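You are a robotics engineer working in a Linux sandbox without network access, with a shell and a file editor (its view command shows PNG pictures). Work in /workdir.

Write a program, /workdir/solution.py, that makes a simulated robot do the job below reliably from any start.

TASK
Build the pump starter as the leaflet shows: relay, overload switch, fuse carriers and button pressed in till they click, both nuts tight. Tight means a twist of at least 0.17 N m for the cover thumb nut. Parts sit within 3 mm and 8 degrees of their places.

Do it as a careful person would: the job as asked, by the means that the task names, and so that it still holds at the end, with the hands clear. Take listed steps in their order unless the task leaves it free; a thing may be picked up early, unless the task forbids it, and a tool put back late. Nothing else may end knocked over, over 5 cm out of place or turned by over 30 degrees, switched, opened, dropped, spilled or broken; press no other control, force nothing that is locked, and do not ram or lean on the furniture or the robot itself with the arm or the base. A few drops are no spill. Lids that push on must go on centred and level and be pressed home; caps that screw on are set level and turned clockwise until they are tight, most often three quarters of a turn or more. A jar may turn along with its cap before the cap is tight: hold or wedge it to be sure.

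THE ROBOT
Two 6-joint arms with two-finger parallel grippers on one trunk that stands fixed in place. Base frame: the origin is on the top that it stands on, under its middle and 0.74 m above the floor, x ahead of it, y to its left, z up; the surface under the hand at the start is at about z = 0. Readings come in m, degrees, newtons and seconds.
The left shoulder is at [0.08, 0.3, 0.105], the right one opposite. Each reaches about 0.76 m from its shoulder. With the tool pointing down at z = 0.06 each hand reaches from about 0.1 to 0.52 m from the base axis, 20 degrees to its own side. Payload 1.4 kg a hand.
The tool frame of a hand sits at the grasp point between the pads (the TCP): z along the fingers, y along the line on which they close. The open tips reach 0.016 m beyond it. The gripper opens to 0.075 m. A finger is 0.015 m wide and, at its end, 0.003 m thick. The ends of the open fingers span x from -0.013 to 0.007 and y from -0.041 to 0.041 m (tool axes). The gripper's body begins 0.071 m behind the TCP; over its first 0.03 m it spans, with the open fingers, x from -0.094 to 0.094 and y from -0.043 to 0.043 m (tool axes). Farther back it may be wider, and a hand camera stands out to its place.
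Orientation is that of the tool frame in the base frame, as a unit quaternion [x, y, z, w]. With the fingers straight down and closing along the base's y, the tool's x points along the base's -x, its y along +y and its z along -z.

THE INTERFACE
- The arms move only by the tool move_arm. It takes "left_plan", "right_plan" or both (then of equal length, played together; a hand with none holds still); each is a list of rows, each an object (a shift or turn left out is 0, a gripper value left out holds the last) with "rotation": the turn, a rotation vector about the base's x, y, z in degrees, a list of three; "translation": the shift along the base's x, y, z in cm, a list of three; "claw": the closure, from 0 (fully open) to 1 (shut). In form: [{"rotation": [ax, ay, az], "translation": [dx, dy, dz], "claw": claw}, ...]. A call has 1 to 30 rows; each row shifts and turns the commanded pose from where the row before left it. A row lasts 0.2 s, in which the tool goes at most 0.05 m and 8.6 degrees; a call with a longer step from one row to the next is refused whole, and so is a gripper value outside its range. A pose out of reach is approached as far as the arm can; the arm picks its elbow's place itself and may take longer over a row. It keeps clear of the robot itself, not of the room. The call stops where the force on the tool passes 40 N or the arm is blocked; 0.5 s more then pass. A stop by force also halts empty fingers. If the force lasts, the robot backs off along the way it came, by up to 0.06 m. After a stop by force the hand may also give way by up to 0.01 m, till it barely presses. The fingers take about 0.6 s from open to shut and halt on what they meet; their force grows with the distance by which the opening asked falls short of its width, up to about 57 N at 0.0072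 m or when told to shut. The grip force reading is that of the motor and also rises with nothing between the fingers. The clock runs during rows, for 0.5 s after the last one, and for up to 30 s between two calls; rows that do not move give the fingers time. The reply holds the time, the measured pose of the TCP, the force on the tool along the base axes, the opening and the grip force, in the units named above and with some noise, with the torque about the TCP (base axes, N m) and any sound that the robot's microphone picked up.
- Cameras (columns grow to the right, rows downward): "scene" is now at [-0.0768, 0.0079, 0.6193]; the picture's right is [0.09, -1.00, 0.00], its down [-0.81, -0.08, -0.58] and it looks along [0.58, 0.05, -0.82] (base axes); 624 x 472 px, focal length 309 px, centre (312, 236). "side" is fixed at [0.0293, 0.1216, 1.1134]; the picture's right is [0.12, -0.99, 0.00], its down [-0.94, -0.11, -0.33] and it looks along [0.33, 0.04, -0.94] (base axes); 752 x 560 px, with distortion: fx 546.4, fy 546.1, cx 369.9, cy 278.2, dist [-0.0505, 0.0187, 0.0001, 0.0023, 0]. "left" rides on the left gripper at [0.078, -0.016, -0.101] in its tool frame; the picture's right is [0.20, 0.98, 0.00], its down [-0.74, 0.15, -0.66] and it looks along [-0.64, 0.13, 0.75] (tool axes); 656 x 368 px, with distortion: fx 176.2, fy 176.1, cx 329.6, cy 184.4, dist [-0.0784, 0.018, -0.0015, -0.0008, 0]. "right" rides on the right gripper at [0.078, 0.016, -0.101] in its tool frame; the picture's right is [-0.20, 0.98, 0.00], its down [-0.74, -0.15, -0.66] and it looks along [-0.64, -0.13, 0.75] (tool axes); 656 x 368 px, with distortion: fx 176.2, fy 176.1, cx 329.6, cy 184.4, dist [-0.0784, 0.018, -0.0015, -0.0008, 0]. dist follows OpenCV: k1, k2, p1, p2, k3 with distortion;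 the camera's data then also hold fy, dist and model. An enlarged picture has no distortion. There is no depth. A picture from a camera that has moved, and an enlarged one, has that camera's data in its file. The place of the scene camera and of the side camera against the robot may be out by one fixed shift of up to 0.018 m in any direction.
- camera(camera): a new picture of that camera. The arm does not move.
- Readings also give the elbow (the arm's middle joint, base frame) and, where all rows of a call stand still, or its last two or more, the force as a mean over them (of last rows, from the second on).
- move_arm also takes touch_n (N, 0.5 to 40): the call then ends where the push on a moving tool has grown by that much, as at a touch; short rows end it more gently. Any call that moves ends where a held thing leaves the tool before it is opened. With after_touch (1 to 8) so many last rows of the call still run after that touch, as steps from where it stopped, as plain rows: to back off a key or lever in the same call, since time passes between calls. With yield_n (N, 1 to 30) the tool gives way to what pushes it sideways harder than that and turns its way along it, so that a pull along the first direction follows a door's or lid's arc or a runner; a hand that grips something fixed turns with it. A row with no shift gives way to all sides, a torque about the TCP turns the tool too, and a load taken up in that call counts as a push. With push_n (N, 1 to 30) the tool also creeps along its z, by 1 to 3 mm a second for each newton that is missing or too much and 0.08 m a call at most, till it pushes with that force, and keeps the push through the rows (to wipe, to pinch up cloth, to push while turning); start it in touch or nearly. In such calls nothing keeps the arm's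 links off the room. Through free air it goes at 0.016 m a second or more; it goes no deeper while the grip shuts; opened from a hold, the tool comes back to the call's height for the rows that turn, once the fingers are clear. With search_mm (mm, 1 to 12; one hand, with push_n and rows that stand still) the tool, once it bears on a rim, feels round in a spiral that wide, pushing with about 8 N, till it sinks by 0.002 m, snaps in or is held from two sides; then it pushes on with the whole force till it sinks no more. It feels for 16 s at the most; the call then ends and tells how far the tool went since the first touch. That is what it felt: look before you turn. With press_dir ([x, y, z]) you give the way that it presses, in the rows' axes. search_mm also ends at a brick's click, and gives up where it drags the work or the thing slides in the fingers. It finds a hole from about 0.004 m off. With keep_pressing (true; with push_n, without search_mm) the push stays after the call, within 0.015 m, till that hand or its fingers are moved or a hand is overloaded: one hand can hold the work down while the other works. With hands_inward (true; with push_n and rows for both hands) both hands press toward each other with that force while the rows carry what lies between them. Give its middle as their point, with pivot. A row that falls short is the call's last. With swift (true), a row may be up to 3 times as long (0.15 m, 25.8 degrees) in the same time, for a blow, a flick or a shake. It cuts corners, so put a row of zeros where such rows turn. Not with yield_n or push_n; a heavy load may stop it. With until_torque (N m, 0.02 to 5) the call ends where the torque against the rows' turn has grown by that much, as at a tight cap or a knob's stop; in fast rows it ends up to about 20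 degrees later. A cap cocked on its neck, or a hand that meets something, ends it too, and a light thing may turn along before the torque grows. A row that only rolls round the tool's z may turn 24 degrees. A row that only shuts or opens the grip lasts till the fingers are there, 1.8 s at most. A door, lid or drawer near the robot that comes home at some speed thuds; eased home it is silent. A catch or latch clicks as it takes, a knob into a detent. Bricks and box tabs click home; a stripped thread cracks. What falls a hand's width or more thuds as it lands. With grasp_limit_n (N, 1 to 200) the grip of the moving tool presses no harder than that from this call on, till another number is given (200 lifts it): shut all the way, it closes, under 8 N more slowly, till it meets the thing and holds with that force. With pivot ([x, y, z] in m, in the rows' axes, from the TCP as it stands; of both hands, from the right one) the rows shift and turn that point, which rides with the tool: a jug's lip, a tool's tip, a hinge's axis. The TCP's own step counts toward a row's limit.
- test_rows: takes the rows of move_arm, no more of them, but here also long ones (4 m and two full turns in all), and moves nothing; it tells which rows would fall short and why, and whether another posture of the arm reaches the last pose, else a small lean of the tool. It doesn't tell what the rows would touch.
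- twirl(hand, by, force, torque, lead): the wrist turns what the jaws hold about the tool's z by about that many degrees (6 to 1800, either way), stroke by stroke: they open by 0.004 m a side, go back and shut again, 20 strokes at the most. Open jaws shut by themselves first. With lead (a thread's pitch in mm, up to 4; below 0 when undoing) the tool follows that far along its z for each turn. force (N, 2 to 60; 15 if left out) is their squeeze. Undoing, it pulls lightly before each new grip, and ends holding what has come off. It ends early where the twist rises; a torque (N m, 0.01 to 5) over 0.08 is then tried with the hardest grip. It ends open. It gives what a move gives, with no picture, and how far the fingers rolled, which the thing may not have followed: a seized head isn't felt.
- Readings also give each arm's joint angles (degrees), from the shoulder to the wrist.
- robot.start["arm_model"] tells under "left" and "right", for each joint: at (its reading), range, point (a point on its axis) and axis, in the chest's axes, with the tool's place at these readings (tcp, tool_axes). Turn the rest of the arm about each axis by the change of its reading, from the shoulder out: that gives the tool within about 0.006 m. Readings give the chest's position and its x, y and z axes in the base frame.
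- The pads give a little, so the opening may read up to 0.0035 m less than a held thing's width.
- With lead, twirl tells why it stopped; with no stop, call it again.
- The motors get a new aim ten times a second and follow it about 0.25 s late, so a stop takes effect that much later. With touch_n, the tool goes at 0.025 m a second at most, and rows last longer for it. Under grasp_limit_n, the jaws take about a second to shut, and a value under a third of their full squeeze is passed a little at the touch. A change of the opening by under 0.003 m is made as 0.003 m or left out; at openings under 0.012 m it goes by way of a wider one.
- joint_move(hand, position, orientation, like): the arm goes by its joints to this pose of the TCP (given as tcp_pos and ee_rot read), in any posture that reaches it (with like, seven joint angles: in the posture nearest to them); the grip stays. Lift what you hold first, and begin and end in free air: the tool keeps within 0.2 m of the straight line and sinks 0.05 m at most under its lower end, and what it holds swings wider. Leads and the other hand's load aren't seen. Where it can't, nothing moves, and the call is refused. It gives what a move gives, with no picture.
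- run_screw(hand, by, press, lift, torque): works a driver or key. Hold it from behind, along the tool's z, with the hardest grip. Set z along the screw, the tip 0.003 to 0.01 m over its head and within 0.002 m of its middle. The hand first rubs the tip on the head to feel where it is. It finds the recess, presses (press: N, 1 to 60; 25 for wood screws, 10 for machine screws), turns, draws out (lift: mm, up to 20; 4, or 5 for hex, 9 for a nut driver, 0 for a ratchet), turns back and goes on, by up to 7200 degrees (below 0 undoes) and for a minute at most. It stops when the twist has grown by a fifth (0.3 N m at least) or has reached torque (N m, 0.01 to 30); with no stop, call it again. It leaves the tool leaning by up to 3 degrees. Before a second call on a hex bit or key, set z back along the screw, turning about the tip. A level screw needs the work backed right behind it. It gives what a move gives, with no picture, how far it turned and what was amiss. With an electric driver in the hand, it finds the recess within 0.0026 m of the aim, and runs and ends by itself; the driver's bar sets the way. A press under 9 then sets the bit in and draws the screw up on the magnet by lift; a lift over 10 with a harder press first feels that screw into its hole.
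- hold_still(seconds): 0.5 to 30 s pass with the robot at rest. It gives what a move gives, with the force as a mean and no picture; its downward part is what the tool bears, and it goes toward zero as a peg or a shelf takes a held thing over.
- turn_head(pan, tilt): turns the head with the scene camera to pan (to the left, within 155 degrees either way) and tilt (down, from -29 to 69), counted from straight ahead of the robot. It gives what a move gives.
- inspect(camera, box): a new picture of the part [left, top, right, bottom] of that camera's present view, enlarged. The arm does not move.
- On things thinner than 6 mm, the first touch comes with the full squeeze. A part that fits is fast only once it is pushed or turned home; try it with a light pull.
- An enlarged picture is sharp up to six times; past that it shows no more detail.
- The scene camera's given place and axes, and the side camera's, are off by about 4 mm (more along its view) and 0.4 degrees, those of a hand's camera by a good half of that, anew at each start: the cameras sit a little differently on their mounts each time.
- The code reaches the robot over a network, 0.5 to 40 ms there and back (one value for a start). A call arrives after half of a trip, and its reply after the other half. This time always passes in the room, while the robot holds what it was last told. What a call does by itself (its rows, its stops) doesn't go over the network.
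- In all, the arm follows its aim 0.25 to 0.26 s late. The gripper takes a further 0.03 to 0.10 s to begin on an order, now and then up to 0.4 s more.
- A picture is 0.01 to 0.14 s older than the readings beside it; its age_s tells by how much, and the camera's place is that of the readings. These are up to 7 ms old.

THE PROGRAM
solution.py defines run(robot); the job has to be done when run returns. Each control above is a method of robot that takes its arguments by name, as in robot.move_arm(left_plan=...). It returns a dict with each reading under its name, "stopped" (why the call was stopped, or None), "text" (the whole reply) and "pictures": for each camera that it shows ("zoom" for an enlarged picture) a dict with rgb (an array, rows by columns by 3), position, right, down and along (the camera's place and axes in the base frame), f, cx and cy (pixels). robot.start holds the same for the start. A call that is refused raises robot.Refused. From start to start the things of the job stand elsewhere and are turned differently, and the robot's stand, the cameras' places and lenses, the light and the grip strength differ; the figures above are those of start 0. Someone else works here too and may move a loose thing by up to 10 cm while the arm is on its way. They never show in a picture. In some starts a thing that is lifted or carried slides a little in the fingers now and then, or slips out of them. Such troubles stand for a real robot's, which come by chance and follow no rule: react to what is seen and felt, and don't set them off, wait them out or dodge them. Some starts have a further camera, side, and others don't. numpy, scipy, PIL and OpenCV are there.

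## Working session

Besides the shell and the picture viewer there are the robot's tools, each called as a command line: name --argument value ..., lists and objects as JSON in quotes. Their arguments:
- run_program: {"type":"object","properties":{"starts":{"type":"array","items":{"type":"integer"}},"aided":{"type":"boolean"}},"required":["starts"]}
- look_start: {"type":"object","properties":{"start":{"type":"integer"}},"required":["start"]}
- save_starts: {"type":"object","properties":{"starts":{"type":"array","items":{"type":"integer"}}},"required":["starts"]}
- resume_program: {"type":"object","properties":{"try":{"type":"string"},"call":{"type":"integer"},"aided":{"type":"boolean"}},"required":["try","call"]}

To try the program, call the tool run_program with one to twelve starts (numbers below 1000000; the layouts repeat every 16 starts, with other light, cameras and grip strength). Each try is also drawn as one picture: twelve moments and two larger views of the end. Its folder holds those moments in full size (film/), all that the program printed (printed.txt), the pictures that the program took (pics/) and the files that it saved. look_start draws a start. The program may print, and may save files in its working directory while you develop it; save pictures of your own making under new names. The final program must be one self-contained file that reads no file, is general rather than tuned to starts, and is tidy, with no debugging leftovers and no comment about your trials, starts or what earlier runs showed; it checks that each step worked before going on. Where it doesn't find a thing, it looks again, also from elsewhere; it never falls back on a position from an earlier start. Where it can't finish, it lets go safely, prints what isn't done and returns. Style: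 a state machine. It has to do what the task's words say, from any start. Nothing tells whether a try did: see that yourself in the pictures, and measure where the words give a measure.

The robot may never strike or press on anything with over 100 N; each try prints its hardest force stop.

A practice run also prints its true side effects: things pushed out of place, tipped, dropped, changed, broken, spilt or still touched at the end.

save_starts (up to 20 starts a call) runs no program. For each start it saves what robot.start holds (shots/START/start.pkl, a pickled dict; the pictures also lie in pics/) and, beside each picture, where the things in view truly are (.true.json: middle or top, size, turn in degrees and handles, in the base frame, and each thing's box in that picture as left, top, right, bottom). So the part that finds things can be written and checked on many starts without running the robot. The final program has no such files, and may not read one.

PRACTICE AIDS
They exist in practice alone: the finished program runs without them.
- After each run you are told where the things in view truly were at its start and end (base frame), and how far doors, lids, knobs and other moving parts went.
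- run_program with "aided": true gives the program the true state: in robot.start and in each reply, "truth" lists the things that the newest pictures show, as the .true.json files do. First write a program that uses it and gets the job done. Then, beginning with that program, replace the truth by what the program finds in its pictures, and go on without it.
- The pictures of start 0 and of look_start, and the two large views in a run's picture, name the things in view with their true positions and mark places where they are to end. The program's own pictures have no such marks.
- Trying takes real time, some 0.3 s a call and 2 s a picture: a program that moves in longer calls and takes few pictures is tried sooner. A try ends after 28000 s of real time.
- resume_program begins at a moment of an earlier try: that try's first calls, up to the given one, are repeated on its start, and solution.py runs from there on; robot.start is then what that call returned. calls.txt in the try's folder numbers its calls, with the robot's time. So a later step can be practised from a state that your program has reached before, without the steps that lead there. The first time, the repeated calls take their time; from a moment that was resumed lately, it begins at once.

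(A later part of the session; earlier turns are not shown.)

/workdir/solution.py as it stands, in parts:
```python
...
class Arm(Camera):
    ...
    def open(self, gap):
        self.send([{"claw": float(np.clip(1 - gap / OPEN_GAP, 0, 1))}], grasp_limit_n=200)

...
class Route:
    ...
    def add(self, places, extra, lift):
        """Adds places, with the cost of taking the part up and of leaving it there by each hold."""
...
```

```bash
cd /workdir; cat src/j_job.py
```

```text
# --------------------------------------------------------------------------------------------
# The job
# --------------------------------------------------------------------------------------------

ASIDE = ((0, 0), (0, 0), (1.5, 0), (-1.5, 0), (0, 1.4), (0, -1.4), (0, 0), (2.7, 0), (-2.7, 0), (0, 2.5), (0, -2.5))
HOOK_WAY = ((14, -2.8, -6.5), (14, -2.8, 2.8), (14, 4.5, 2.8), (7, 4.5, 3.5), (0, 4, 6), (0, 0, 11))  # lean, onward, depth
HEAD_AIMS = ((0, 0), (35, 0), (-35, 0), (0, -18), (0, 12))
MOST_STATES, MOST_SETBACKS, MOST_STROKES = 150, 10, 70
NUT_PITCH, NUT_START, NUT_TORQUE = 1.0, 6.0, 0.3


class Job:
    """The state machine. Each state is a method that gives the next state, or None at the end."""

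    def __init__(self, robot):
        self.robot = robot
        self.bench = Bench(robot, [step.kind for step in STEPS])
        self.todo = list(STEPS)
        self.part = self.transfer = self.arm = self.taken_at = self.goal = None
        self.begin_step()

    def begin_step(self):
        self.shunned, self.strokes = [], None
        self.states = self.setbacks = self.tries = 0

    @property
    def step(self):
        return self.todo[0]

    def run(self, state):
        while state:
            self.states += 1
            if self.todo and (self.states > MOST_STATES or self.setbacks > MOST_SETBACKS):
                state = self.give_up
            try:
                state = state()
            except (Setback, self.robot.Refused, ValueError) as trouble:
                print(f"Setback: {trouble}")
                self.setbacks += 1
                state = self.recover if self.todo else self.finish if self.setbacks < 3 else None

    # Getting ready

    def survey(self):
        """Gets the arms out of the way and finds the housing and the parts."""
        bench = self.bench
        for arm in bench.arms:
            bench.swing_back(arm)
        for aim in HEAD_AIMS:
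            bench.head.face(*aim)
            if bench.find_housing():
                bench.find_surroundings()
                bench.search(bench.head)
                return self.calibrate
        raise Setback("the housing is not in sight")

    def calibrate(self):
        for arm in self.bench.arms:
            if not arm.model.ready and not self.bench.calibrate(arm):
                raise Setback(f"the {arm.side} hand's camera doesn't find the housing")
        return self.choose

    # Fetching a part

    def candidates(self):
        return [part for part in self.bench.loose() if part.kind is self.step.kind and part.known]

    def choose(self):
        """Decides on the next carry."""
        if not self.todo:
            return self.finish
        bench, step = self.bench, self.step
        carrier = next((arm for arm in bench.arms if arm.held), None)
        parts = [carrier.held] if carrier else self.candidates()
        if not parts:
            return self.look_round
        for arm in bench.arms:
            if arm is not carrier:
                arm.forget_local()
        for slack in (0.0, 2.0, 4.0):
            options = [(Route(bench, step, part, carrier, self.shunned, slack).first_transfer(), part) for part in parts]
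            options = [option for option in options if option[0]]
            if options:
                self.transfer, self.part = min(options, key=lambda option: option[0].cost)
                self.arm = self.transfer.arm
                return self.approach if not carrier else self.present if self.transfer.final else self.set_down
        if carrier:
            return self.put_back
        for part in parts:
            part.lose()
        raise Setback(f"there is no way to bring the {step.kind.name} to its place")

    def look_round(self):
        """Looks for a missing part with the head and the hands' cameras; next time, also for one that has tumbled."""
        bench = self.bench
        for arm in bench.arms:
            bench.park(arm)
        for aim in HEAD_AIMS:
            bench.head.face(*aim)
            bench.search(bench.head)
            if self.candidates():
                return self.choose
        for arm in bench.arms:
            for joints in bench.viewpoints(arm, 5):
                bench.travel(arm, joints, berth=45)
                bench.search(arm)
                if self.candidates():
                    return self.choose
        for part in bench.loose():
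            if part.kind is self.step.kind:
                part.lose(tumbled=True)
        self.setbacks += 2
        raise Setback(f"no {self.step.kind.name} is in sight")

    def approach(self):
        """Goes over the part and measures it from there."""
        bench, arm, part, transfer = self.bench, self.arm, self.part, self.transfer
        arm.open(transfer.width + transfer.spread)
        expected = part.pose
        bench.hover(arm, expected @ transfer.grasp, HOVER)
        bench.search(arm)
        if part.known and not bench.sight_part(arm, part):
            self.shun(part.pose)
            part.lose()
            bench.search(arm)
            return self.choose
        tool = part.pose @ transfer.grasp
        joints = arm.joints_for(tool)
        if (not part.known or norm(part.pose[:3, 3] - expected[:3, 3]) > 15 or joint_room(joints) < 2
                or norm(turn_between(expected, part.pose)) > 25
                or arm_room(arm, joints, arm.gap, bench.obstacles(arm, part), 2.0) < 1 - transfer.slack):
            return self.choose
        return self.grip

    def shun(self, pose):
        """Makes the present hold at this pose of the part less welcome from now on."""
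        self.shunned.append((self.arm, pose @ self.transfer.grasp))

    def take_hold(self):
        """Shuts the fingers on the part and makes sure by their gap that they have it."""
        arm, part = self.arm, self.part
        arm.squeeze(part.kind.squeeze)
        if not -5 < arm.gap - self.transfer.width < 2:
            raise Setback(f"the fingers missed the {part.kind.name}")
        arm.held, arm.grip, arm.grip_merit = part, squared(part.kind, inv(arm.tool) @ part.pose), 0.0

    def grip(self):
        """Takes the part up and measures how it sits in the fingers."""
        bench, arm, part = self.bench, self.arm, self.part
        tool = self.taken_at = part.pose @ self.transfer.grasp
        arm.move(shift(z=PICK_LIFT - 8) @ tool)
        arm.move(tool, 10, within=1.5)
        self.take_hold()
        arm.move(shift(z=PICK_LIFT) @ arm.tool, 10)
        if bench.sight_load(arm):
            return self.choose
        print(f"The {part.kind.name} can't be made out in the fingers, and is put back.")
        self.shun(part.pose)
        return self.leave(tool)

    def put_back(self):
        """Leaves the part where it was taken up."""
        self.shunned.append((self.arm, self.taken_at))
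        self.bench.rise(self.arm)
        self.bench.hover(self.arm, self.taken_at, HOVER)
        return self.leave(self.taken_at)

    def set_down(self):
        """Leaves the part on the mat, to take it up again another way."""
        bench, arm, target = self.bench, self.arm, self.transfer.target
        arm.forget_local()
        bench.hover(arm, leaning(target @ inv(arm.grip), target) @ target @ inv(arm.grip), HOVER)
        bench.search(arm)
        if self.has_shifted() or bench.is_taken(target, self.part):
            return self.choose
        return self.leave(leaning(target @ inv(arm.grip), target) @ target @ inv(arm.grip))

    def leave(self, tool):
        """Lowers the tool to a pose in which its load stands on the mat, and lets go of that."""
        bench, arm, part = self.bench, self.arm, self.part
        arm.move(shift(z=4) @ tool, 15)
        arm.settle()
        arm.open(arm.gap + self.transfer.spread)
        arm.held = None
        part.place(settled(part.kind, arm.tool @ arm.grip))
        arm.move(shift(z=PICK_LIFT) @ arm.tool, 15)
        if not bench.sight_part(arm, part):
            part.lose(tumbled=True)
            bench.search(arm)
        return self.choose

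    def has_shifted(self):
        """Measures the load anew; tells whether it sits otherwise than this carry was planned for."""
        self.bench.sight_load(self.arm)
        change = self.transfer.grasp @ self.arm.grip
        return norm(change[:3, 3]) > 3 or norm(turn_between(np.eye(4), change)) > 6

    # Putting a part in

    def tool_for(self, pose, height=0.0):
        """The tool's pose that has the held part so high above a pose."""
        return shift(z=height) @ pose @ inv(self.arm.grip)

    def height(self):
        """How far the held part is above its seat."""
        return (self.arm.tool @ self.arm.grip)[2, 3] - self.transfer.target[2, 3]

    def present(self):
        """Brings the part to just above its seat."""
        bench, arm, step, target = self.bench, self.arm, self.step, self.transfer.target
        arm.forget_local()
        bench.hover(arm, self.tool_for(target), (step.lift + 25, step.lift + 12, step.lift))
        bench.sight_landmark(arm, learn=True)
        if self.has_shifted():
            return self.choose
        if step.kind is not NUT:
            arm.move(self.tool_for(target, step.lift), within=1.5)
            arm.move(self.tool_for(target, step.entry + (9 if step.kind is GROMMET else 5)), 8)
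        return self.aim

    def aim(self):
        """Measures the seat and the load from close by. Each new try aims a little to another side."""
        arm = self.arm
        if self.step.kind is NUT:
            self.transfer.target = self.find_stud()
        else:
            self.bench.sight_landmark(arm)
        if self.has_shifted():
            return self.withdraw
        along, across = ASIDE[self.tries % len(ASIDE)]
        closing = arm.tool[:3, 1] * (1, 1, 0)
        self.goal = shift(*(along * np.cross(closing, Z) + across * closing)) @ self.transfer.target
        self.tries += 1
        arm.clicked = False
        return self.hook if self.step.kind is GROMMET else self.thread if self.step.kind is NUT else self.insert

    def line_up(self, pose):
        """Brings the held part to a pose in free air, until its foot is closely over the spot."""
        arm, (x, _, z) = self.arm, self.step.kind.half
        foot = [(0, 0, -z)] if self.step.kind.round else [(-x, 0, -z), (x, 0, -z)]
        for count in range(7):
            miss = apply(arm.tool @ arm.grip, foot) - apply(pose, foot)
            if norm(miss[:, :2], axis=1).max() < 0.5 + 0.08 * count and np.abs(miss[:, 2]).max() < 1.6:
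                break
            arm.move(blend(arm.tool, self.tool_for(pose), 0.85), 1.5)

    def insert(self):
        """Lowers the part gently, and tells by its height whether it has gone in."""
        entry, springy = self.step.entry, self.step.finish == "click"
        self.line_up(shift(z=entry + 2.5) @ self.goal)
        self.arm.move(self.tool_for(self.goal, entry - 7.5), 1.2)
        if entry - 4 < self.height() < entry + (0.3 if springy else -1.2):
            self.arm.sink(9)
        if self.height() > entry - (1.5 if springy else 4):
            return self.retry
        return getattr(self, self.step.finish)

    def hook(self):
        """Starts a grommet by one corner, which slides to the notch's side before it is set upright."""
        arm, entry = self.arm, self.step.entry

        def leaning_by(side, angle, onward, depth):
            corner = shift(*CORE * (side, 1, 1))
            return self.goal @ shift(side * onward, 0, entry - depth) @ corner @ ry(side * angle) @ inv(corner)

        ways = [[leaning_by(side * (-1) ** self.tries, *place) for place in HOOK_WAY] for side in (1, -1)]
        above, hooked, *rest = max(ways, key=lambda way: min(4, *joint_room(arm.joints_for(self.tool_for(np.array(way))))))
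        self.line_up(above)
        arm.move(self.tool_for(hooked), 1.2)
        if self.height() > entry + 0.3:
            arm.sink(5)
        if self.height() > entry + 0.8:
            return self.retry
        arm.follow(arm.line(*map(self.tool_for, rest)), 1.2)
        return self.seat if self.height() < entry - 5 else self.retry

    def retry(self):
        """Lifts the part off its seat for another try."""
        step = self.step
        self.arm.ease_off(step.entry + (9 if step.kind is GROMMET else 5) - self.height())
        if self.tries % len(ASIDE) == 0:
            raise Setback(f"the {step.kind.name} doesn't go into its seat")
        return self.aim

    def withdraw(self):
        self.arm.move(shift(z=self.step.lift - self.height()) @ self.arm.tool, 8)
        return self.choose

    def seat(self):
        """Bears down on a part that has only to stand in its seat, a little harder each time."""
        for below in (5, 16, 28):
            self.arm.sink(max((self.arm.aimed @ self.arm.grip - self.transfer.target)[2, 3] + below, 1))
            if self.height() < 2.5:
                return self.release
        return self.retry

    def click(self):
        """Pushes the part home, harder each time. If no click is heard, a light pull tells whether it is fast."""
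        arm = self.arm
        for force in (16, 24, 30):
            if not arm.clicked:
                arm.press(force)
        if not arm.clicked and self.height() < 2:
            before = self.height()
            arm.move(shift(z=10) @ arm.tool, 2)
            arm.clicked = self.height() < before + 2
        return self.release if arm.clicked else self.retry

    def release(self):
        """Lets go of the part in its seat, upright and with no strain on the arm."""
        arm, part = self.arm, self.part
        if norm((arm.tool - arm.aimed)[:3, 3]) > 2.5:
            arm.ease_off(-1)
        if angle_between((arm.tool @ arm.grip)[:3, 2], Z) > 2.5:
            arm.move(self.tool_for(self.goal), 2)
        arm.open(self.transfer.width + SEAT_SPREAD)
        arm.held, part.fitted = None, True
        part.place(self.transfer.target)
        return self.check

    def check(self):
        """Lifts the hand and looks whether the part sits; if it stands high, it is taken again."""
        bench, arm, part = self.bench, self.arm, self.part
        arm.move(shift(z=24) @ arm.tool, 10)
        part.fitted = part.kind is not COVER
        bench.sight_landmark(arm)
        part.fitted = True
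        merit, pose = bench.sight_fitted(arm, part, (0.6, 0.6, 3))
        high = pose[2, 3] - part.pose[2, 3] > 2.5
        if merit > SURE and part.kind is not NUT and (high or angle_between(pose[:3, 2], Z) > 7):
            print(f"The {part.kind.name} isn't down in its seat, and is taken again.")
            part.place(pose)
            arm.move(pose @ self.transfer.grasp, 6, within=1.5)
            part.fitted = False
            self.take_hold()
            arm.clicked &= not high
            return getattr(self, self.step.finish)
        print(f"The {part.kind.name} is in place.")
        self.todo.pop(0)
        self.begin_step()
        return self.choose

    # Screwing a nut down

    def find_stud(self):
        """Measures the nut's seat, with the nut held to where it doesn't hide the stud from the camera."""
        arm, seat = self.arm, self.transfer.target
        away = (arm.tool @ arm.grip - arm.pose)[:2, 3]
        steepness = (arm.pose - arm.tool @ arm.grip)[2, 3] / norm(away)
        aside = np.clip(20 - (self.step.lift - 8) / steepness, 0, 14) * away / norm(away)
        arm.move(shift(*aside) @ self.tool_for(seat, self.step.lift), 10)
        return self.bench.sight_stud(arm, seat)

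    def thread(self):
        """Lowers the nut over the stud's tip, and lets it settle on the start of the thread."""
        arm, part = self.arm, self.part
        self.line_up(shift(z=self.step.entry + 2.5) @ self.goal)
        arm.move(self.tool_for(self.goal, NUT_START - 1), 1.2)
        if self.height() > NUT_START + 2:
            arm.sink(7)
        if self.height() > NUT_START + 2.5:
            return self.retry
        if norm((arm.tool - arm.aimed)[:3, 3]) > 2.5:
            arm.ease_off(0)
        arm.open(self.transfer.width + STROKE_SPREAD)
        arm.held, part.fitted = None, True
        part.place(shift(z=NUT_START) @ self.transfer.target)
        self.strokes = self.stops = 0
        return self.tighten

    def arc(self, end, sink=0.0):
        """Joint readings that turn the hand about the nut to this angle from where it set it on."""
        arm, grasp = self.arm, self.transfer.grasp
        start = turn_between(self.part.pose @ grasp, arm.tool)[2]
        angles = np.linspace(start, end, int(abs(end - start) / 7.5) + 2)[1:]
        return arm.line(*(self.part.pose @ shift(z=-sink) @ rz(angle) @ grasp for angle in angles))

    def tighten(self):
        """One stroke. The nut is tight when the torque has ended two running and it is down on the cover."""
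        bench, arm, part, transfer = self.bench, self.arm, self.part, self.transfer
        back, onward = stroke_range(bench, arm, part.pose @ transfer.grasp, part.pose, arm.gap, bench.obstacles(arm, part))
        arm.follow(self.arc(back))
        if self.strokes % 3 == 0:
            merit, pose = bench.sight_fitted(arm, part, (1.5, 1.5, 0.5))
            if merit > SURE:
                part.place(shift(*(pose - part.pose)[:2, 3]) @ part.pose)
        height = part.pose[2, 3] - transfer.target[2, 3]
        if self.stops >= 2 and height < 2.5:
            return self.check
        if self.strokes >= MOST_STROKES or self.stops > 5:
            return self.give_up
        arm.move(part.pose @ rz(back) @ transfer.grasp, within=1.5)
        arm.squeeze(part.kind.squeeze)
        if arm.gap < transfer.width - 5:
            self.strokes = None
            part.lose(tumbled=True)
            raise Setback("the thumb nut isn't on its stud")
        rows = arm.rows(self.arc(-onward, 4.0 * (self.strokes < 2)), 20, 4.1 if height < 1 or self.stops else 8.3)
        stopped = "torque" in (arm.send(rows, until_torque=NUT_TORQUE)["stopped"] or "")
        turned = back - turn_between(part.pose @ transfer.grasp, arm.tool)[2]
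        part.place(shift(z=-min(NUT_PITCH * turned / 360, height)) @ part.pose)
        self.strokes, self.stops = self.strokes + 1, self.stops + 1 if stopped else 0
        self.states -= 1
        arm.open(transfer.width + STROKE_SPREAD)
        return self.tighten

    # Setbacks, and the end

    def recover(self):
        """Takes stock after a setback: lifts the hand clear and checks what it holds."""
        bench, arm = self.bench, self.arm
        if not bench.housing.known:
            return self.survey
        if arm is None:
            return self.calibrate
        if arm.held and arm.gap < self.transfer.width - 6:
            print(f"The {arm.held.kind.name} has slipped out of the fingers.")
            arm.held.lose(tumbled=True)
            arm.held = None
        self.shun(self.transfer.target if arm.held else self.part.pose)
        if not arm.held:
            arm.open(max(arm.gap, self.transfer.width + SEAT_SPREAD))
        if self.strokes is not None:
            return self.tighten
        bench.rise(arm)
        bench.search(arm)
        return self.choose

    def give_up(self):
        """Says what is left undone, and puts a held part back where it was taken up."""
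        print("Not done: " + ", ".join(step.kind.name for step in self.todo) + ".")
        arm, self.todo, self.setbacks = self.arm, [], 0
        if arm and arm.held:
            self.put_back()
        return self.finish

    def finish(self):
        for arm in self.bench.arms:
            self.bench.rise(arm)
            self.bench.park(arm)


def run(robot):
    job = Job(robot)
    job.run(job.survey)
```

```bash
cd /workdir; awk 'length>120 {print FILENAME":"FNR": "length}' src/*.py; python -m pyflakes solution.py 2>&1 | head; python - <<'E'
import re,ast
s=open('/workdir/solution.py').read()
names=set()
for n in ast.walk(ast.parse(s)):
    if isinstance(n,(ast.FunctionDef,ast.ClassDef)): names.add(n.name)
    if isinstance(n,ast.Name) and isinstance(n.ctx,ast.Store): names.add(n.id)
    if isinstance(n,ast.Attribute) and isinstance(n.ctx,ast.Store): names.add(n.attr)
print([n for n in names if len(re.findall(r'\b%s\b'%n,s))<2])
E
cat sum.sh; nproc
```

```text
src/c_models.py:68: 121
src/h_bench.py:92: 121
src/h_bench.py:148: 131
src/h_bench.py:149: 134
src/h_bench.py:205: 124
src/h_bench.py:241: 121
src/h_bench.py:252: 124
src/j_job.py:6: 123
src/j_job.py:81: 121
src/j_job.py:267: 123
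src/j_job.py:381: 123
python3.13: No module named pyflakes
['__len__']
#!/bin/bash
for d in /workdir/runs/$1_*; do echo "== $(basename $d): $(grep -c 'in place' $d/printed.txt) placed; $(grep END $d/printed.txt)"; grep -v '^ ' $d/printed.txt | grep -E 'Setback|Not done|slipped|put back|again|Error|Traceback' | cut -c1-150 | uniq -c; done
2
```

run_program --starts '[51,53,54,57,59,48,49,50,52,55,56,58]'

```text
start 51: the program ran to its end; ended at 1289 s after 693 calls; force stops 0; side effects: none; picture: runs/038_start51/film.png
truly, at the start (base frame, m): run capacitor middle [0.344, 0.104, 0.031], turned 129.0 degrees; terminal block middle [0.238, 0.162, 0.011], turned 76.0 degrees; cable grommet middle [0.236, 0.067, 0.011], turned -96.0 degrees; cable grommet middle [0.423, 0.165, 0.011], turned -131.0 degrees; starter cover middle [0.283, -0.498, 0.032], turned 158.0 degrees; start relay middle [0.139, 0.243, 0.011], turned -136.0 degrees; overload switch middle [0.472, 0.103, 0.009], turned 58.0 degrees; fuse carrier middle [0.258, -0.085, 0.007], turned 130.0 degrees; fuse carrier middle [0.248, 0.291, 0.007], turned 114.0 degrees; cover thumb nut middle [0.483, -0.223, 0.009], turned -142.0 degrees; cover thumb nut middle [0.275, -0.306, 0.009], turned 129.0 degrees; stop button middle [0.389, -0.298, 0.008], turned -119.0 degrees; leaflet middle [0.68, -0.16, 0.133], turned -93.0 degrees
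truly, at the end (base frame, m): run capacitor middle [0.395, -0.066, 0.043], turned -114.0 degrees; terminal block middle [0.353, -0.079, 0.023], turned 90.0 degrees; cable grommet middle [0.319, -0.062, 0.028], turned -90.0 degrees; cable grommet middle [0.318, -0.096, 0.028], turned 90.0 degrees; starter cover middle [0.369, -0.111, 0.072], turned -90.0 degrees; start relay middle [0.396, -0.112, 0.032], turned 90.0 degrees; overload switch middle [0.397, -0.154, 0.032], turned -90.0 degrees; fuse carrier middle [0.347, -0.158, 0.027], turned -89.0 degrees; fuse carrier middle [0.347, -0.128, 0.027], turned -90.0 degrees; cover thumb nut middle [0.37, -0.043, 0.088], turned -138.0 degrees; cover thumb nut middle [0.37, -0.177, 0.088], turned 15.0 degrees; stop button middle [0.369, -0.111, 0.104], turned -120.0 degrees
The terminal block is in place.
The relay is in place.
The overload switch is in place.
The fuse carrier is in place.
The fuse carrier is in place.
The capacitor is in place.
The grommet is in place.
The grommet is in place.
The cover is in place.
The thumb nut is in place.
Setback: the fingers missed the thumb nut
The thumb nut is in place.
The button is in place.

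start 53: the program ran to its end; ended at 1352 s after 784 calls; force stops 0; side effects: none; picture: runs/038_start53/film.png
truly, at the start (base frame, m): run capacitor middle [0.488, 0.137, 0.031], turned 42.0 degrees; terminal block middle [0.3, 0.438, 0.011], turned -84.0 degrees; cable grommet middle [0.405, 0.332, 0.011], turned -147.0 degrees; cable grommet middle [0.235, 0.113, 0.011], turned 37.0 degrees; starter cover middle [0.501, -0.118, 0.032], turned -154.0 degrees; start relay middle [0.215, 0.365, 0.011], turned 95.0 degrees; overload switch middle [0.155, 0.186, 0.009], turned 169.0 degrees; fuse carrier middle [0.281, 0.301, 0.007], turned -109.0 degrees; fuse carrier middle [0.349, 0.561, 0.007], turned -111.0 degrees; cover thumb nut middle [0.23, -0.098, 0.009], turned -145.0 degrees; cover thumb nut middle [0.41, 0.073, 0.009], turned -161.0 degrees; stop button middle [0.241, 0.226, 0.008], turned -94.0 degrees; leaflet middle [0.681, 0.213, 0.133], turned -91.0 degrees
truly, at the end (base frame, m): run capacitor middle [0.395, 0.234, 0.043], turned -49.0 degrees; terminal block middle [0.353, 0.221, 0.023], turned 90.0 degrees; cable grommet middle [0.319, 0.238, 0.028], turned 90.0 degrees; cable grommet middle [0.318, 0.204, 0.028], turned -90.0 degrees; starter cover middle [0.371, 0.189, 0.072], turned -90.0 degrees; start relay middle [0.396, 0.188, 0.031], turned 90.0 degrees; overload switch middle [0.397, 0.146, 0.032], turned -90.0 degrees; fuse carrier middle [0.347, 0.142, 0.027], turned -89.0 degrees; cover thumb nut middle [0.37, 0.257, 0.088], turned 64.0 degrees; cover thumb nut middle [0.37, 0.123, 0.088], turned 147.0 degrees; stop button middle [0.371, 0.189, 0.104], turned -61.0 degrees
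The terminal block is in place.
The relay is in place.
The overload switch is in place.
The fuse carrier is in place.
The fuse carrier is in place.
The capacitor is in place.
The grommet is in place.
The grommet is in place.
The cover is in place.
The thumb nut is in place.
Setback: a pose is out of reach
Setback: a pose is out of reach
Setback: a pose is out of reach
The thumb nut is in place.
The button is in place.

start 54: the program ran to its end; ended at 1247 s after 703 calls; force stops 0; side effects: none; picture: runs/038_start54/film.png
truly, at the start (base frame, m): run capacitor middle [0.154, 0.07, 0.031], turned 52.0 degrees; terminal block middle [0.404, 0.427, 0.011], turned -51.0 degrees; cable grommet middle [0.132, 0.209, 0.011], turned 86.0 degrees; cable grommet middle [0.37, 0.145, 0.011], turned 48.0 degrees; starter cover middle [0.387, -0.026, 0.032], turned -84.0 degrees; start relay middle [0.23, 0.343, 0.011], turned -125.0 degrees; overload switch middle [0.26, 0.459, 0.009], turned 98.0 degrees; fuse carrier middle [0.353, 0.325, 0.007], turned -168.0 degrees; fuse carrier middle [0.473, 0.516, 0.007], turned 120.0 degrees; cover thumb nut middle [0.373, 0.19, 0.009], turned 115.0 degrees; cover thumb nut middle [0.16, 0.139, 0.009], turned -109.0 degrees; stop button middle [0.213, -0.189, 0.008], turned -133.0 degrees; leaflet middle [0.578, 0.229, 0.133], turned -95.0 degrees
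truly, at the end (base frame, m): run capacitor middle [0.295, 0.234, 0.043], turned -39.0 degrees; terminal block middle [0.253, 0.221, 0.023], turned -90.0 degrees; cable grommet middle [0.218, 0.204, 0.028], turned -90.0 degrees; cable grommet middle [0.218, 0.238, 0.028], turned -90.0 degrees; starter cover middle [0.271, 0.19, 0.072], turned -90.0 degrees; overload switch middle [0.297, 0.146, 0.032], turned 91.0 degrees; fuse carrier middle [0.247, 0.172, 0.027], turned 90.0 degrees; fuse carrier middle [0.247, 0.142, 0.028], turned -90.0 degrees; cover thumb nut middle [0.27, 0.257, 0.088], turned 124.0 degrees; cover thumb nut middle [0.27, 0.123, 0.088], turned 61.0 degrees; stop button middle [0.271, 0.19, 0.104], turned -115.0 degrees
The terminal block is in place.
The relay is in place.
The overload switch is in place.
The fuse carrier is in place.
The fuse carrier is in place.
The capacitor is in place.
The grommet is in place.
The grommet is in place.
The cover is in place.
The thumb nut is in place.
The thumb nut is in place.
The button is in place.

start 57: the program ran to its end; ended at 1388 s after 715 calls; force stops 0; side effects: none; picture: runs/038_start57/film.png
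truly, at the start (base frame, m): run capacitor middle [0.241, 0.018, 0.031], turned 76.0 degrees; terminal block middle [0.156, 0.04, 0.011], turned 156.0 degrees; cable grommet middle [0.35, 0.174, 0.011], turned -105.0 degrees; cable grommet middle [0.502, 0.273, 0.011], turned 21.0 degrees; starter cover middle [0.419, -0.298, 0.032], turned -82.0 degrees; start relay middle [0.15, 0.178, 0.011], turned 152.0 degrees; overload switch middle [0.281, -0.042, 0.009], turned 30.0 degrees; fuse carrier middle [0.254, 0.1, 0.007], turned 149.0 degrees; fuse carrier middle [0.229, 0.213, 0.007], turned -133.0 degrees; cover thumb nut middle [0.252, -0.304, 0.009], turned 166.0 degrees; cover thumb nut middle [0.279, -0.172, 0.009], turned -144.0 degrees; stop button middle [0.191, -0.1, 0.008], turned -57.0 degrees; leaflet middle [0.65, -0.098, 0.133], turned -80.0 degrees
truly, at the end (base frame, m): run capacitor middle [0.395, 0.034, 0.043], turned 3.0 degrees; terminal block middle [0.353, 0.021, 0.023], turned -90.0 degrees; cable grommet middle [0.319, 0.038, 0.028], turned 90.0 degrees; cable grommet middle [0.318, 0.004, 0.028], turned -90.0 degrees; starter cover middle [0.37, -0.01, 0.072], turned -90.0 degrees; start relay middle [0.396, -0.012, 0.031], turned -90.0 degrees; overload switch middle [0.397, -0.054, 0.032], turned 90.0 degrees; fuse carrier middle [0.347, -0.058, 0.027], turned -90.0 degrees; fuse carrier middle [0.347, -0.028, 0.027], turned -90.0 degrees; cover thumb nut middle [0.37, -0.077, 0.088], turned 112.0 degrees; cover thumb nut middle [0.37, 0.057, 0.088], turned -152.0 degrees; stop button middle [0.37, -0.01, 0.104], turned -58.0 degrees
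The terminal block is in place.
The relay is in place.
The overload switch is in place.
The fuse carrier is in place.
The fuse carrier is in place.
The capacitor is in place.
The grommet is in place.
The grommet is in place.
The cover is in place.
The thumb nut is in place.
The thumb nut is in place.
The button is in place.

start 59: the program ran to its end; ended at 1226 s after 684 calls; force stops 0; side effects: none; picture: runs/038_start59/film.png
truly, at the start (base frame, m): run capacitor middle [0.327, 0.072, 0.031], turned -44.0 degrees; terminal block middle [0.323, 0.021, 0.011], turned 0.0 degrees; cable grommet middle [0.168, -0.052, 0.011], turned -35.0 degrees; cable grommet middle [0.155, 0.093, 0.011], turned -121.0 degrees; starter cover middle [0.42, -0.434, 0.032], turned 176.0 degrees; start relay middle [0.284, -0.05, 0.011], turned -43.0 degrees; overload switch middle [0.271, -0.155, 0.009], turned 124.0 degrees; fuse carrier middle [0.198, -0.268, 0.007], turned 75.0 degrees; fuse carrier middle [0.371, 0.166, 0.007], turned 137.0 degrees; cover thumb nut middle [0.482, -0.145, 0.009], turned -129.0 degrees; cover thumb nut middle [0.496, -0.321, 0.009], turned -38.0 degrees; stop button middle [0.259, -0.297, 0.008], turned -14.0 degrees; leaflet middle [0.68, -0.134, 0.133], turned -91.0 degrees
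truly, at the end (base frame, m): run capacitor middle [0.395, -0.166, 0.043], turned -124.0 degrees; terminal block middle [0.353, -0.179, 0.023], turned -90.0 degrees; cable grommet middle [0.319, -0.162, 0.028], turned -90.0 degrees; cable grommet middle [0.319, -0.196, 0.028], turned -90.0 degrees; starter cover middle [0.37, -0.211, 0.072], turned -90.0 degrees; start relay middle [0.396, -0.212, 0.031], turned 90.0 degrees; overload switch middle [0.397, -0.254, 0.032], turned 90.0 degrees; fuse carrier middle [0.347, -0.258, 0.027], turned -90.0 degrees; fuse carrier middle [0.347, -0.228, 0.027], turned -90.0 degrees; cover thumb nut middle [0.37, -0.143, 0.088], turned -141.0 degrees; cover thumb nut middle [0.37, -0.277, 0.088], turned -62.0 degrees; stop button middle [0.37, -0.211, 0.104], turned -123.0 degrees
The terminal block is in place.
The relay is in place.
The overload switch is in place.
The fuse carrier is in place.
The fuse carrier is in place.
The capacitor is in place.
The grommet is in place.
The grommet is in place.
The cover is in place.
The thumb nut is in place.
The thumb nut is in place.
The button is in place.

start 48: the program ran to its end; ended at 1639 s after 963 calls; force stops 0; side effects: none; picture: runs/038_start48/film.png
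truly, at the start (base frame, m): run capacitor middle [0.505, 0.277, 0.031], turned 12.0 degrees; terminal block middle [0.397, 0.207, 0.011], turned 154.0 degrees; cable grommet middle [0.504, 0.134, 0.011], turned -146.0 degrees; cable grommet middle [0.459, 0.109, 0.011], turned 121.0 degrees; starter cover middle [0.24, -0.116, 0.032], turned -131.0 degrees; start relay middle [0.385, 0.335, 0.011], turned 153.0 degrees; overload switch middle [0.341, 0.422, 0.009], turned -15.0 degrees; fuse carrier middle [0.473, 0.224, 0.007], turned -145.0 degrees; fuse carrier middle [0.286, 0.261, 0.007], turned 115.0 degrees; cover thumb nut middle [0.394, 0.038, 0.009], turned -100.0 degrees; cover thumb nut middle [0.367, -0.025, 0.009], turned 103.0 degrees; stop button middle [0.194, 0.087, 0.008], turned 29.0 degrees; leaflet middle [0.52, -0.147, 0.133], turned -133.0 degrees
truly, at the end (base frame, m): run capacitor middle [0.374, 0.098, 0.043], turned -71.0 degrees; terminal block middle [0.335, 0.118, 0.023], turned 45.0 degrees; cable grommet middle [0.323, 0.156, 0.028], turned -135.0 degrees; cable grommet middle [0.298, 0.131, 0.028], turned -135.0 degrees; starter cover middle [0.324, 0.084, 0.072], turned -135.0 degrees; start relay middle [0.342, 0.065, 0.032], turned 45.0 degrees; overload switch middle [0.313, 0.035, 0.032], turned -135.0 degrees; fuse carrier middle [0.275, 0.067, 0.027], turned -135.0 degrees; fuse carrier middle [0.296, 0.089, 0.027], turned 45.0 degrees; cover thumb nut middle [0.278, 0.037, 0.088], turned -120.0 degrees; cover thumb nut middle [0.373, 0.132, 0.088], turned 50.0 degrees; stop button middle [0.324, 0.084, 0.104], turned 32.0 degrees
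The terminal block is in place.
The relay is in place.
The overload switch is in place.
The fuse carrier is in place.
Setback: the fingers missed the fuse carrier
The fuse carrier is in place.
The capacitor is in place.
The grommet is in place.
The grommet is in place.
The cover is in place.
The thumb nut is in place.
The thumb nut is in place.
The button is in place.

start 49: the program ran to its end; ended at 1284 s after 716 calls; force stops 0; side effects: none; picture: runs/038_start49/film.png
truly, at the start (base frame, m): run capacitor middle [0.123, 0.051, 0.031], turned 79.0 degrees; terminal block middle [0.333, 0.555, 0.011], turned -55.0 degrees; cable grommet middle [0.215, 0.358, 0.011], turned -98.0 degrees; cable grommet middle [0.182, 0.131, 0.011], turned 58.0 degrees; starter cover middle [0.339, -0.033, 0.032], turned -5.0 degrees; start relay middle [0.219, 0.236, 0.011], turned -176.0 degrees; overload switch middle [0.343, 0.281, 0.009], turned 85.0 degrees; fuse carrier middle [0.366, 0.397, 0.007], turned -96.0 degrees; fuse carrier middle [0.464, 0.397, 0.007], turned -134.0 degrees; cover thumb nut middle [0.179, -0.242, 0.009], turned 90.0 degrees; cover thumb nut middle [0.176, 0.004, 0.009], turned 47.0 degrees; stop button middle [0.194, -0.083, 0.008], turned 98.0 degrees; leaflet middle [0.633, 0.164, 0.133], turned -90.0 degrees
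truly, at the end (base frame, m): run capacitor middle [0.344, 0.184, 0.043], turned -12.0 degrees; terminal block middle [0.303, 0.171, 0.023], turned 90.0 degrees; cable grommet middle [0.268, 0.154, 0.028], turned 90.0 degrees; cable grommet middle [0.269, 0.188, 0.028], turned 90.0 degrees; starter cover middle [0.319, 0.141, 0.072], turned 90.0 degrees; start relay middle [0.346, 0.138, 0.031], turned -90.0 degrees; overload switch middle [0.347, 0.096, 0.032], turned 90.0 degrees; fuse carrier middle [0.297, 0.122, 0.027], turned 90.0 degrees; cover thumb nut middle [0.32, 0.073, 0.088], turned 120.0 degrees; cover thumb nut middle [0.32, 0.207, 0.088], turned -85.0 degrees; stop button middle [0.319, 0.141, 0.104], turned 127.0 degrees
The terminal block is in place.
The relay is in place.
The overload switch is in place.
The fuse carrier is in place.
The fuse carrier is in place.
The capacitor is in place.
The grommet is in place.
The grommet is in place.
The cover is in place.
The thumb nut is in place.
The thumb nut is in place.
The button is in place.

start 50: the program ran to its end; ended at 1316 s after 690 calls; force stops 0; side effects: none; picture: runs/038_start50/film.png
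truly, at the start (base frame, m): run capacitor middle [0.386, 0.21, 0.031], turned -80.0 degrees; terminal block middle [0.204, -0.083, 0.011], turned -15.0 degrees; cable grommet middle [0.441, 0.077, 0.011], turned 28.0 degrees; cable grommet middle [0.208, 0.054, 0.011], turned 175.0 degrees; starter cover middle [0.455, -0.355, 0.032], turned -84.0 degrees; start relay middle [0.487, -0.184, 0.011], turned -109.0 degrees; overload switch middle [0.378, 0.059, 0.009], turned 50.0 degrees; fuse carrier middle [0.463, -0.078, 0.007], turned -75.0 degrees; fuse carrier middle [0.519, 0.011, 0.007], turned 109.0 degrees; cover thumb nut middle [0.237, -0.132, 0.009], turned -154.0 degrees; cover thumb nut middle [0.289, -0.392, 0.009], turned 151.0 degrees; stop button middle [0.217, -0.316, 0.008], turned -73.0 degrees; leaflet middle [0.686, -0.077, 0.133], turned -91.0 degrees
truly, at the end (base frame, m): run capacitor middle [0.395, -0.066, 0.043], turned -140.0 degrees; terminal block middle [0.353, -0.079, 0.023], turned -90.0 degrees; cable grommet middle [0.319, -0.096, 0.028], turned -90.0 degrees; cable grommet middle [0.318, -0.062, 0.028], turned -90.0 degrees; starter cover middle [0.371, -0.111, 0.072], turned -90.0 degrees; start relay middle [0.396, -0.112, 0.031], turned -90.0 degrees; overload switch middle [0.397, -0.154, 0.032], turned -90.0 degrees; fuse carrier middle [0.347, -0.128, 0.027], turned -90.0 degrees; fuse carrier middle [0.347, -0.158, 0.028], turned -90.0 degrees; cover thumb nut middle [0.37, -0.177, 0.088], turned 90.0 degrees; cover thumb nut middle [0.37, -0.043, 0.088], turned 161.0 degrees; stop button middle [0.371, -0.111, 0.104], turned -90.0 degrees
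The terminal block is in place.
The relay is in place.
The overload switch is in place.
The fuse carrier is in place.
The fuse carrier is in place.
The capacitor is in place.
The grommet is in place.
The grommet is in place.
The cover is in place.
Setback: the fingers missed the thumb nut
The thumb nut is in place.
The thumb nut is in place.
The button is in place.

start 52: the program ran to its end; ended at 1320 s after 733 calls; force stops 0; side effects: none; picture: runs/038_start52/film.png
truly, at the start (base frame, m): run capacitor middle [0.127, -0.022, 0.031], turned -112.0 degrees; terminal block middle [0.393, 0.12, 0.011], turned -119.0 degrees; cable grommet middle [0.091, 0.167, 0.011], turned -133.0 degrees; cable grommet middle [0.199, -0.024, 0.011], turned 23.0 degrees; starter cover middle [0.359, -0.362, 0.032], turned 3.0 degrees; start relay middle [0.241, 0.374, 0.011], turned 36.0 degrees; overload switch middle [0.48, 0.185, 0.009], turned -15.0 degrees; fuse carrier middle [0.309, 0.299, 0.007], turned -113.0 degrees; fuse carrier middle [0.136, 0.224, 0.007], turned -90.0 degrees; cover thumb nut middle [0.325, -0.209, 0.009], turned -43.0 degrees; cover thumb nut middle [0.164, -0.436, 0.009], turned -45.0 degrees; stop button middle [0.181, -0.381, 0.008], turned 93.0 degrees; leaflet middle [0.619, -0.081, 0.133], turned -87.0 degrees
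truly, at the end (base frame, m): run capacitor middle [0.346, -0.016, 0.043], turned -171.0 degrees; terminal block middle [0.303, -0.029, 0.023], turned 90.0 degrees; cable grommet middle [0.268, -0.046, 0.028], turned -90.0 degrees; cable grommet middle [0.269, -0.012, 0.028], turned 90.0 degrees; starter cover middle [0.319, -0.059, 0.072], turned 90.0 degrees; start relay middle [0.346, -0.062, 0.031], turned -90.0 degrees; overload switch middle [0.347, -0.104, 0.032], turned -90.0 degrees; fuse carrier middle [0.297, -0.078, 0.027], turned -90.0 degrees; fuse carrier middle [0.297, -0.108, 0.027], turned 90.0 degrees; cover thumb nut middle [0.32, 0.007, 0.088], turned -26.0 degrees; cover thumb nut middle [0.32, -0.127, 0.088], turned -123.0 degrees; stop button middle [0.319, -0.059, 0.104], turned -153.0 degrees
The terminal block is in place.
The relay is in place.
The overload switch is in place.
The fuse carrier is in place.
The fuse carrier is in place.
The capacitor is in place.
The grommet is in place.
The grommet is in place.
The cover is in place.
The thumb nut is in place.
The thumb nut is in place.
The button is in place.

start 55: the program ran to its end; ended at 1282 s after 710 calls; force stops 0; side effects: none; picture: runs/038_start55/film.png
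truly, at the start (base frame, m): run capacitor middle [0.41, 0.034, 0.031], turned -83.0 degrees; terminal block middle [0.278, 0.013, 0.011], turned -70.0 degrees; cable grommet middle [0.194, 0.063, 0.011], turned -37.0 degrees; cable grommet middle [0.143, 0.034, 0.011], turned 77.0 degrees; starter cover middle [0.339, -0.37, 0.032], turned 145.0 degrees; start relay middle [0.498, 0.051, 0.011], turned 9.0 degrees; overload switch middle [0.488, -0.072, 0.009], turned 178.0 degrees; fuse carrier middle [0.309, 0.195, 0.007], turned -7.0 degrees; fuse carrier middle [0.326, 0.289, 0.007], turned 69.0 degrees; cover thumb nut middle [0.227, -0.052, 0.009], turned -153.0 degrees; cover thumb nut middle [0.41, -0.247, 0.009], turned 66.0 degrees; stop button middle [0.266, -0.104, 0.008], turned -103.0 degrees; leaflet middle [0.653, -0.037, 0.133], turned -89.0 degrees
truly, at the end (base frame, m): run capacitor middle [0.395, -0.066, 0.043], turned -142.0 degrees; terminal block middle [0.353, -0.079, 0.023], turned -90.0 degrees; cable grommet middle [0.318, -0.062, 0.028], turned -90.0 degrees; cable grommet middle [0.319, -0.096, 0.028], turned 90.0 degrees; starter cover middle [0.37, -0.11, 0.072], turned -90.0 degrees; start relay middle [0.396, -0.112, 0.031], turned 90.0 degrees; overload switch middle [0.397, -0.154, 0.032], turned -90.0 degrees; fuse carrier middle [0.347, -0.128, 0.027], turned -90.0 degrees; fuse carrier middle [0.347, -0.158, 0.028], turned -90.0 degrees; cover thumb nut middle [0.37, -0.043, 0.088], turned -140.0 degrees; cover thumb nut middle [0.37, -0.177, 0.088], turned 118.0 degrees; stop button middle [0.37, -0.11, 0.104], turned -103.0 degrees
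The terminal block is in place.
The relay is in place.
The overload switch is in place.
The fuse carrier is in place.
The fuse carrier is in place.
The capacitor is in place.
The grommet is in place.
The grommet is in place.
The cover is in place.
The thumb nut is in place.
The thumb nut is in place.
The button is in place.

start 56: the program ran to its end; ended at 1310 s after 704 calls; force stops 0; side effects: none; picture: runs/038_start56/film.png
truly, at the start (base frame, m): run capacitor middle [0.242, -0.227, 0.031], turned 104.0 degrees; terminal block middle [0.516, 0.127, 0.011], turned -128.0 degrees; cable grommet middle [0.354, 0.161, 0.011], turned -126.0 degrees; cable grommet middle [0.295, 0.17, 0.011], turned 136.0 degrees; starter cover middle [0.431, -0.34, 0.032], turned 56.0 degrees; start relay middle [0.23, 0.003, 0.011], turned 1.0 degrees; overload switch middle [0.493, 0.211, 0.009], turned -39.0 degrees; fuse carrier middle [0.462, 0.06, 0.007], turned -168.0 degrees; fuse carrier middle [0.482, -0.142, 0.007], turned -93.0 degrees; cover thumb nut middle [0.272, -0.17, 0.009], turned -84.0 degrees; cover thumb nut middle [0.537, -0.185, 0.009], turned 161.0 degrees; stop button middle [0.299, -0.293, 0.008], turned 72.0 degrees; leaflet middle [0.681, -0.147, 0.133], turned -87.0 degrees
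truly, at the end (base frame, m): run capacitor middle [0.395, -0.066, 0.043], turned 26.0 degrees; terminal block middle [0.353, -0.079, 0.023], turned 90.0 degrees; cable grommet middle [0.319, -0.096, 0.028], turned 90.0 degrees; cable grommet middle [0.318, -0.062, 0.028], turned 90.0 degrees; starter cover middle [0.371, -0.109, 0.072], turned 90.0 degrees; start relay middle [0.396, -0.112, 0.031], turned -90.0 degrees; overload switch middle [0.397, -0.154, 0.032], turned 90.0 degrees; fuse carrier middle [0.347, -0.158, 0.027], turned 90.0 degrees; fuse carrier middle [0.347, -0.128, 0.027], turned -90.0 degrees; cover thumb nut middle [0.37, -0.177, 0.088], turned -153.0 degrees; cover thumb nut middle [0.37, -0.043, 0.088], turned 165.0 degrees; stop button middle [0.371, -0.109, 0.104], turned 71.0 degrees
The terminal block is in place.
The relay is in place.
The overload switch is in place.
The fuse carrier is in place.
The fuse carrier is in place.
The capacitor is in place.
The grommet is in place.
The grommet is in place.
The cover is in place.
The thumb nut is in place.
The thumb nut is in place.
The button is in place.

start 58: the program ran to its end; ended at 1340 s after 765 calls; force stops 0; side effects: none; picture: runs/038_start58/film.png
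truly, at the start (base frame, m): run capacitor middle [0.369, 0.087, 0.031], turned -11.0 degrees; terminal block middle [0.499, 0.011, 0.011], turned -14.0 degrees; cable grommet middle [0.123, 0.075, 0.011], turned 73.0 degrees; cable grommet middle [0.337, 0.222, 0.011], turned -135.0 degrees; starter cover middle [0.372, -0.371, 0.032], turned -98.0 degrees; start relay middle [0.498, -0.132, 0.011], turned -19.0 degrees; overload switch middle [0.377, 0.019, 0.009], turned -99.0 degrees; fuse carrier middle [0.259, 0.083, 0.007], turned 57.0 degrees; fuse carrier middle [0.354, 0.317, 0.007], turned -49.0 degrees; cover thumb nut middle [0.186, -0.076, 0.009], turned -68.0 degrees; cover thumb nut middle [0.504, -0.242, 0.009], turned 7.0 degrees; stop button middle [0.396, -0.244, 0.008], turned -165.0 degrees; leaflet middle [0.685, -0.186, 0.133], turned -90.0 degrees
truly, at the end (base frame, m): run capacitor middle [0.395, -0.066, 0.043], turned -70.0 degrees; terminal block middle [0.353, -0.079, 0.023], turned -90.0 degrees; cable grommet middle [0.318, -0.062, 0.028], turned 90.0 degrees; cable grommet middle [0.318, -0.096, 0.028], turned -90.0 degrees; starter cover middle [0.37, -0.111, 0.072], turned -90.0 degrees; start relay middle [0.396, -0.112, 0.031], turned -90.0 degrees; overload switch middle [0.397, -0.154, 0.032], turned 90.0 degrees; fuse carrier middle [0.347, -0.128, 0.027], turned 90.0 degrees; fuse carrier middle [0.347, -0.158, 0.027], turned 91.0 degrees; cover thumb nut middle [0.37, -0.177, 0.088], turned -92.0 degrees; cover thumb nut middle [0.37, -0.043, 0.088], turned 27.0 degrees; stop button middle [0.37, -0.111, 0.104], turned 72.0 degrees
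The terminal block is in place.
The relay is in place.
The overload switch is in place.
The fuse carrier is in place.
The fuse carrier is in place.
The capacitor is in place.
The grommet is in place.
The grommet is in place.
The cover is in place.
The thumb nut is in place.
The thumb nut is in place.
The button is in place.
```

```bash
cd /workdir; cp solution.py /tmp/solution_038.py; mkdir -p keep; cp solution.py keep/solution_038.py; rm -rf keep/src_038; cp -r src keep/src_038; ls runs/038_start51 runs/038_start51/film; ls runs/038_start51/pics | wc -l; head -c 1500 runs/038_start51/calls.txt; echo; tail -5 runs/038_start51/calls.txt | cut -c1-300; cat runs/038_start51/printed.txt | tail -5
```

```text
runs/038_start51:
calls.txt
film
film.png
pics
printed.txt
solution.py

runs/038_start51/film:
00_0s.png
01_17s.png
02_81s.png
03_132s.png
04_200s.png
05_292s.png
06_454s.png
07_632s.png
08_794s.png
09_930s.png
10_1156s.png
11_1289s.png
398
1 0.1 s camera
2 0.1 s camera
3 0.1 s camera
4 6.3 s move_arm
5 12.4 s move_arm
6 12.4 s camera
7 12.6 s inspect
8 16.7 s camera
9 17.4 s camera
10 17.6 s inspect
11 19.1 s inspect
12 20.2 s inspect
13 21.9 s inspect
14 23.4 s inspect
15 25.1 s inspect
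16 27.4 s inspect
17 27.6 s inspect
18 28.0 s inspect
19 28.9 s inspect
20 29.5 s inspect
21 30.6 s inspect
22 30.7 s inspect
23 37.9 s move_arm
24 38.6 s move_arm
25 38.6 s inspect
26 43.9 s move_arm
27 43.9 s inspect
28 50.5 s move_arm
29 50.5 s inspect
30 53.5 s move_arm
31 53.5 s inspect
32 60.7 s move_arm
33 60.7 s inspect
34 64.5 s move_arm
35 64.5 s inspect
36 65.6 s inspect
37 72.7 s move_arm
38 75.1 s move_arm
39 80.5 s move_arm
40 80.5 s inspect
41 86.9 s move_arm
42 86.9 s inspect
43 95.1 s move_arm
44 98.0 s move_arm
45 98.0 s inspect
46 105.4 s move_arm
47 105.4 s inspect
48 109.2 s move_arm
49 109.2 s inspect
50 115.2 s move_arm
51 115.2 s inspect
52 117.3 s move_arm
53 124.2 s move_arm
54 124.9 s move_arm
55 131.7 s move_arm
56 132.6 s move_arm
57 132.6 s camera
58 132.7 s inspect
59 133.7 s move_arm
60 135.0 s move_arm
61 136.8 s move_arm
62 138.2 s move_arm
63 138.2 s inspect
64 144.4 s move_arm
65 144.4 s inspect
66 144.7 s inspect
67 145.6 s move_arm
68 146.3 s move_arm
69 147.2 s move_arm
70 148.6 s move_arm
71 148.6 s inspect
72 148.8 s inspect
73 149.8 s move_arm
74 150.9 s move_arm
75 152.2 s move_arm
76 153.4 s move_arm
77 154.3 s move_arm
78 156.8 s move_arm
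79 158.5 s move_arm
80 159.4 s move_arm
81 16
689 1281.1 s move_arm
690 1281.1 s inspect
691 1281.2 s inspect
692 1283.0 s move_arm
693 1289.3 s move_arm
The cover is in place.
The thumb nut is in place.
Setback: the fingers missed the thumb nut
The thumb nut is in place.
The button is in place.
```

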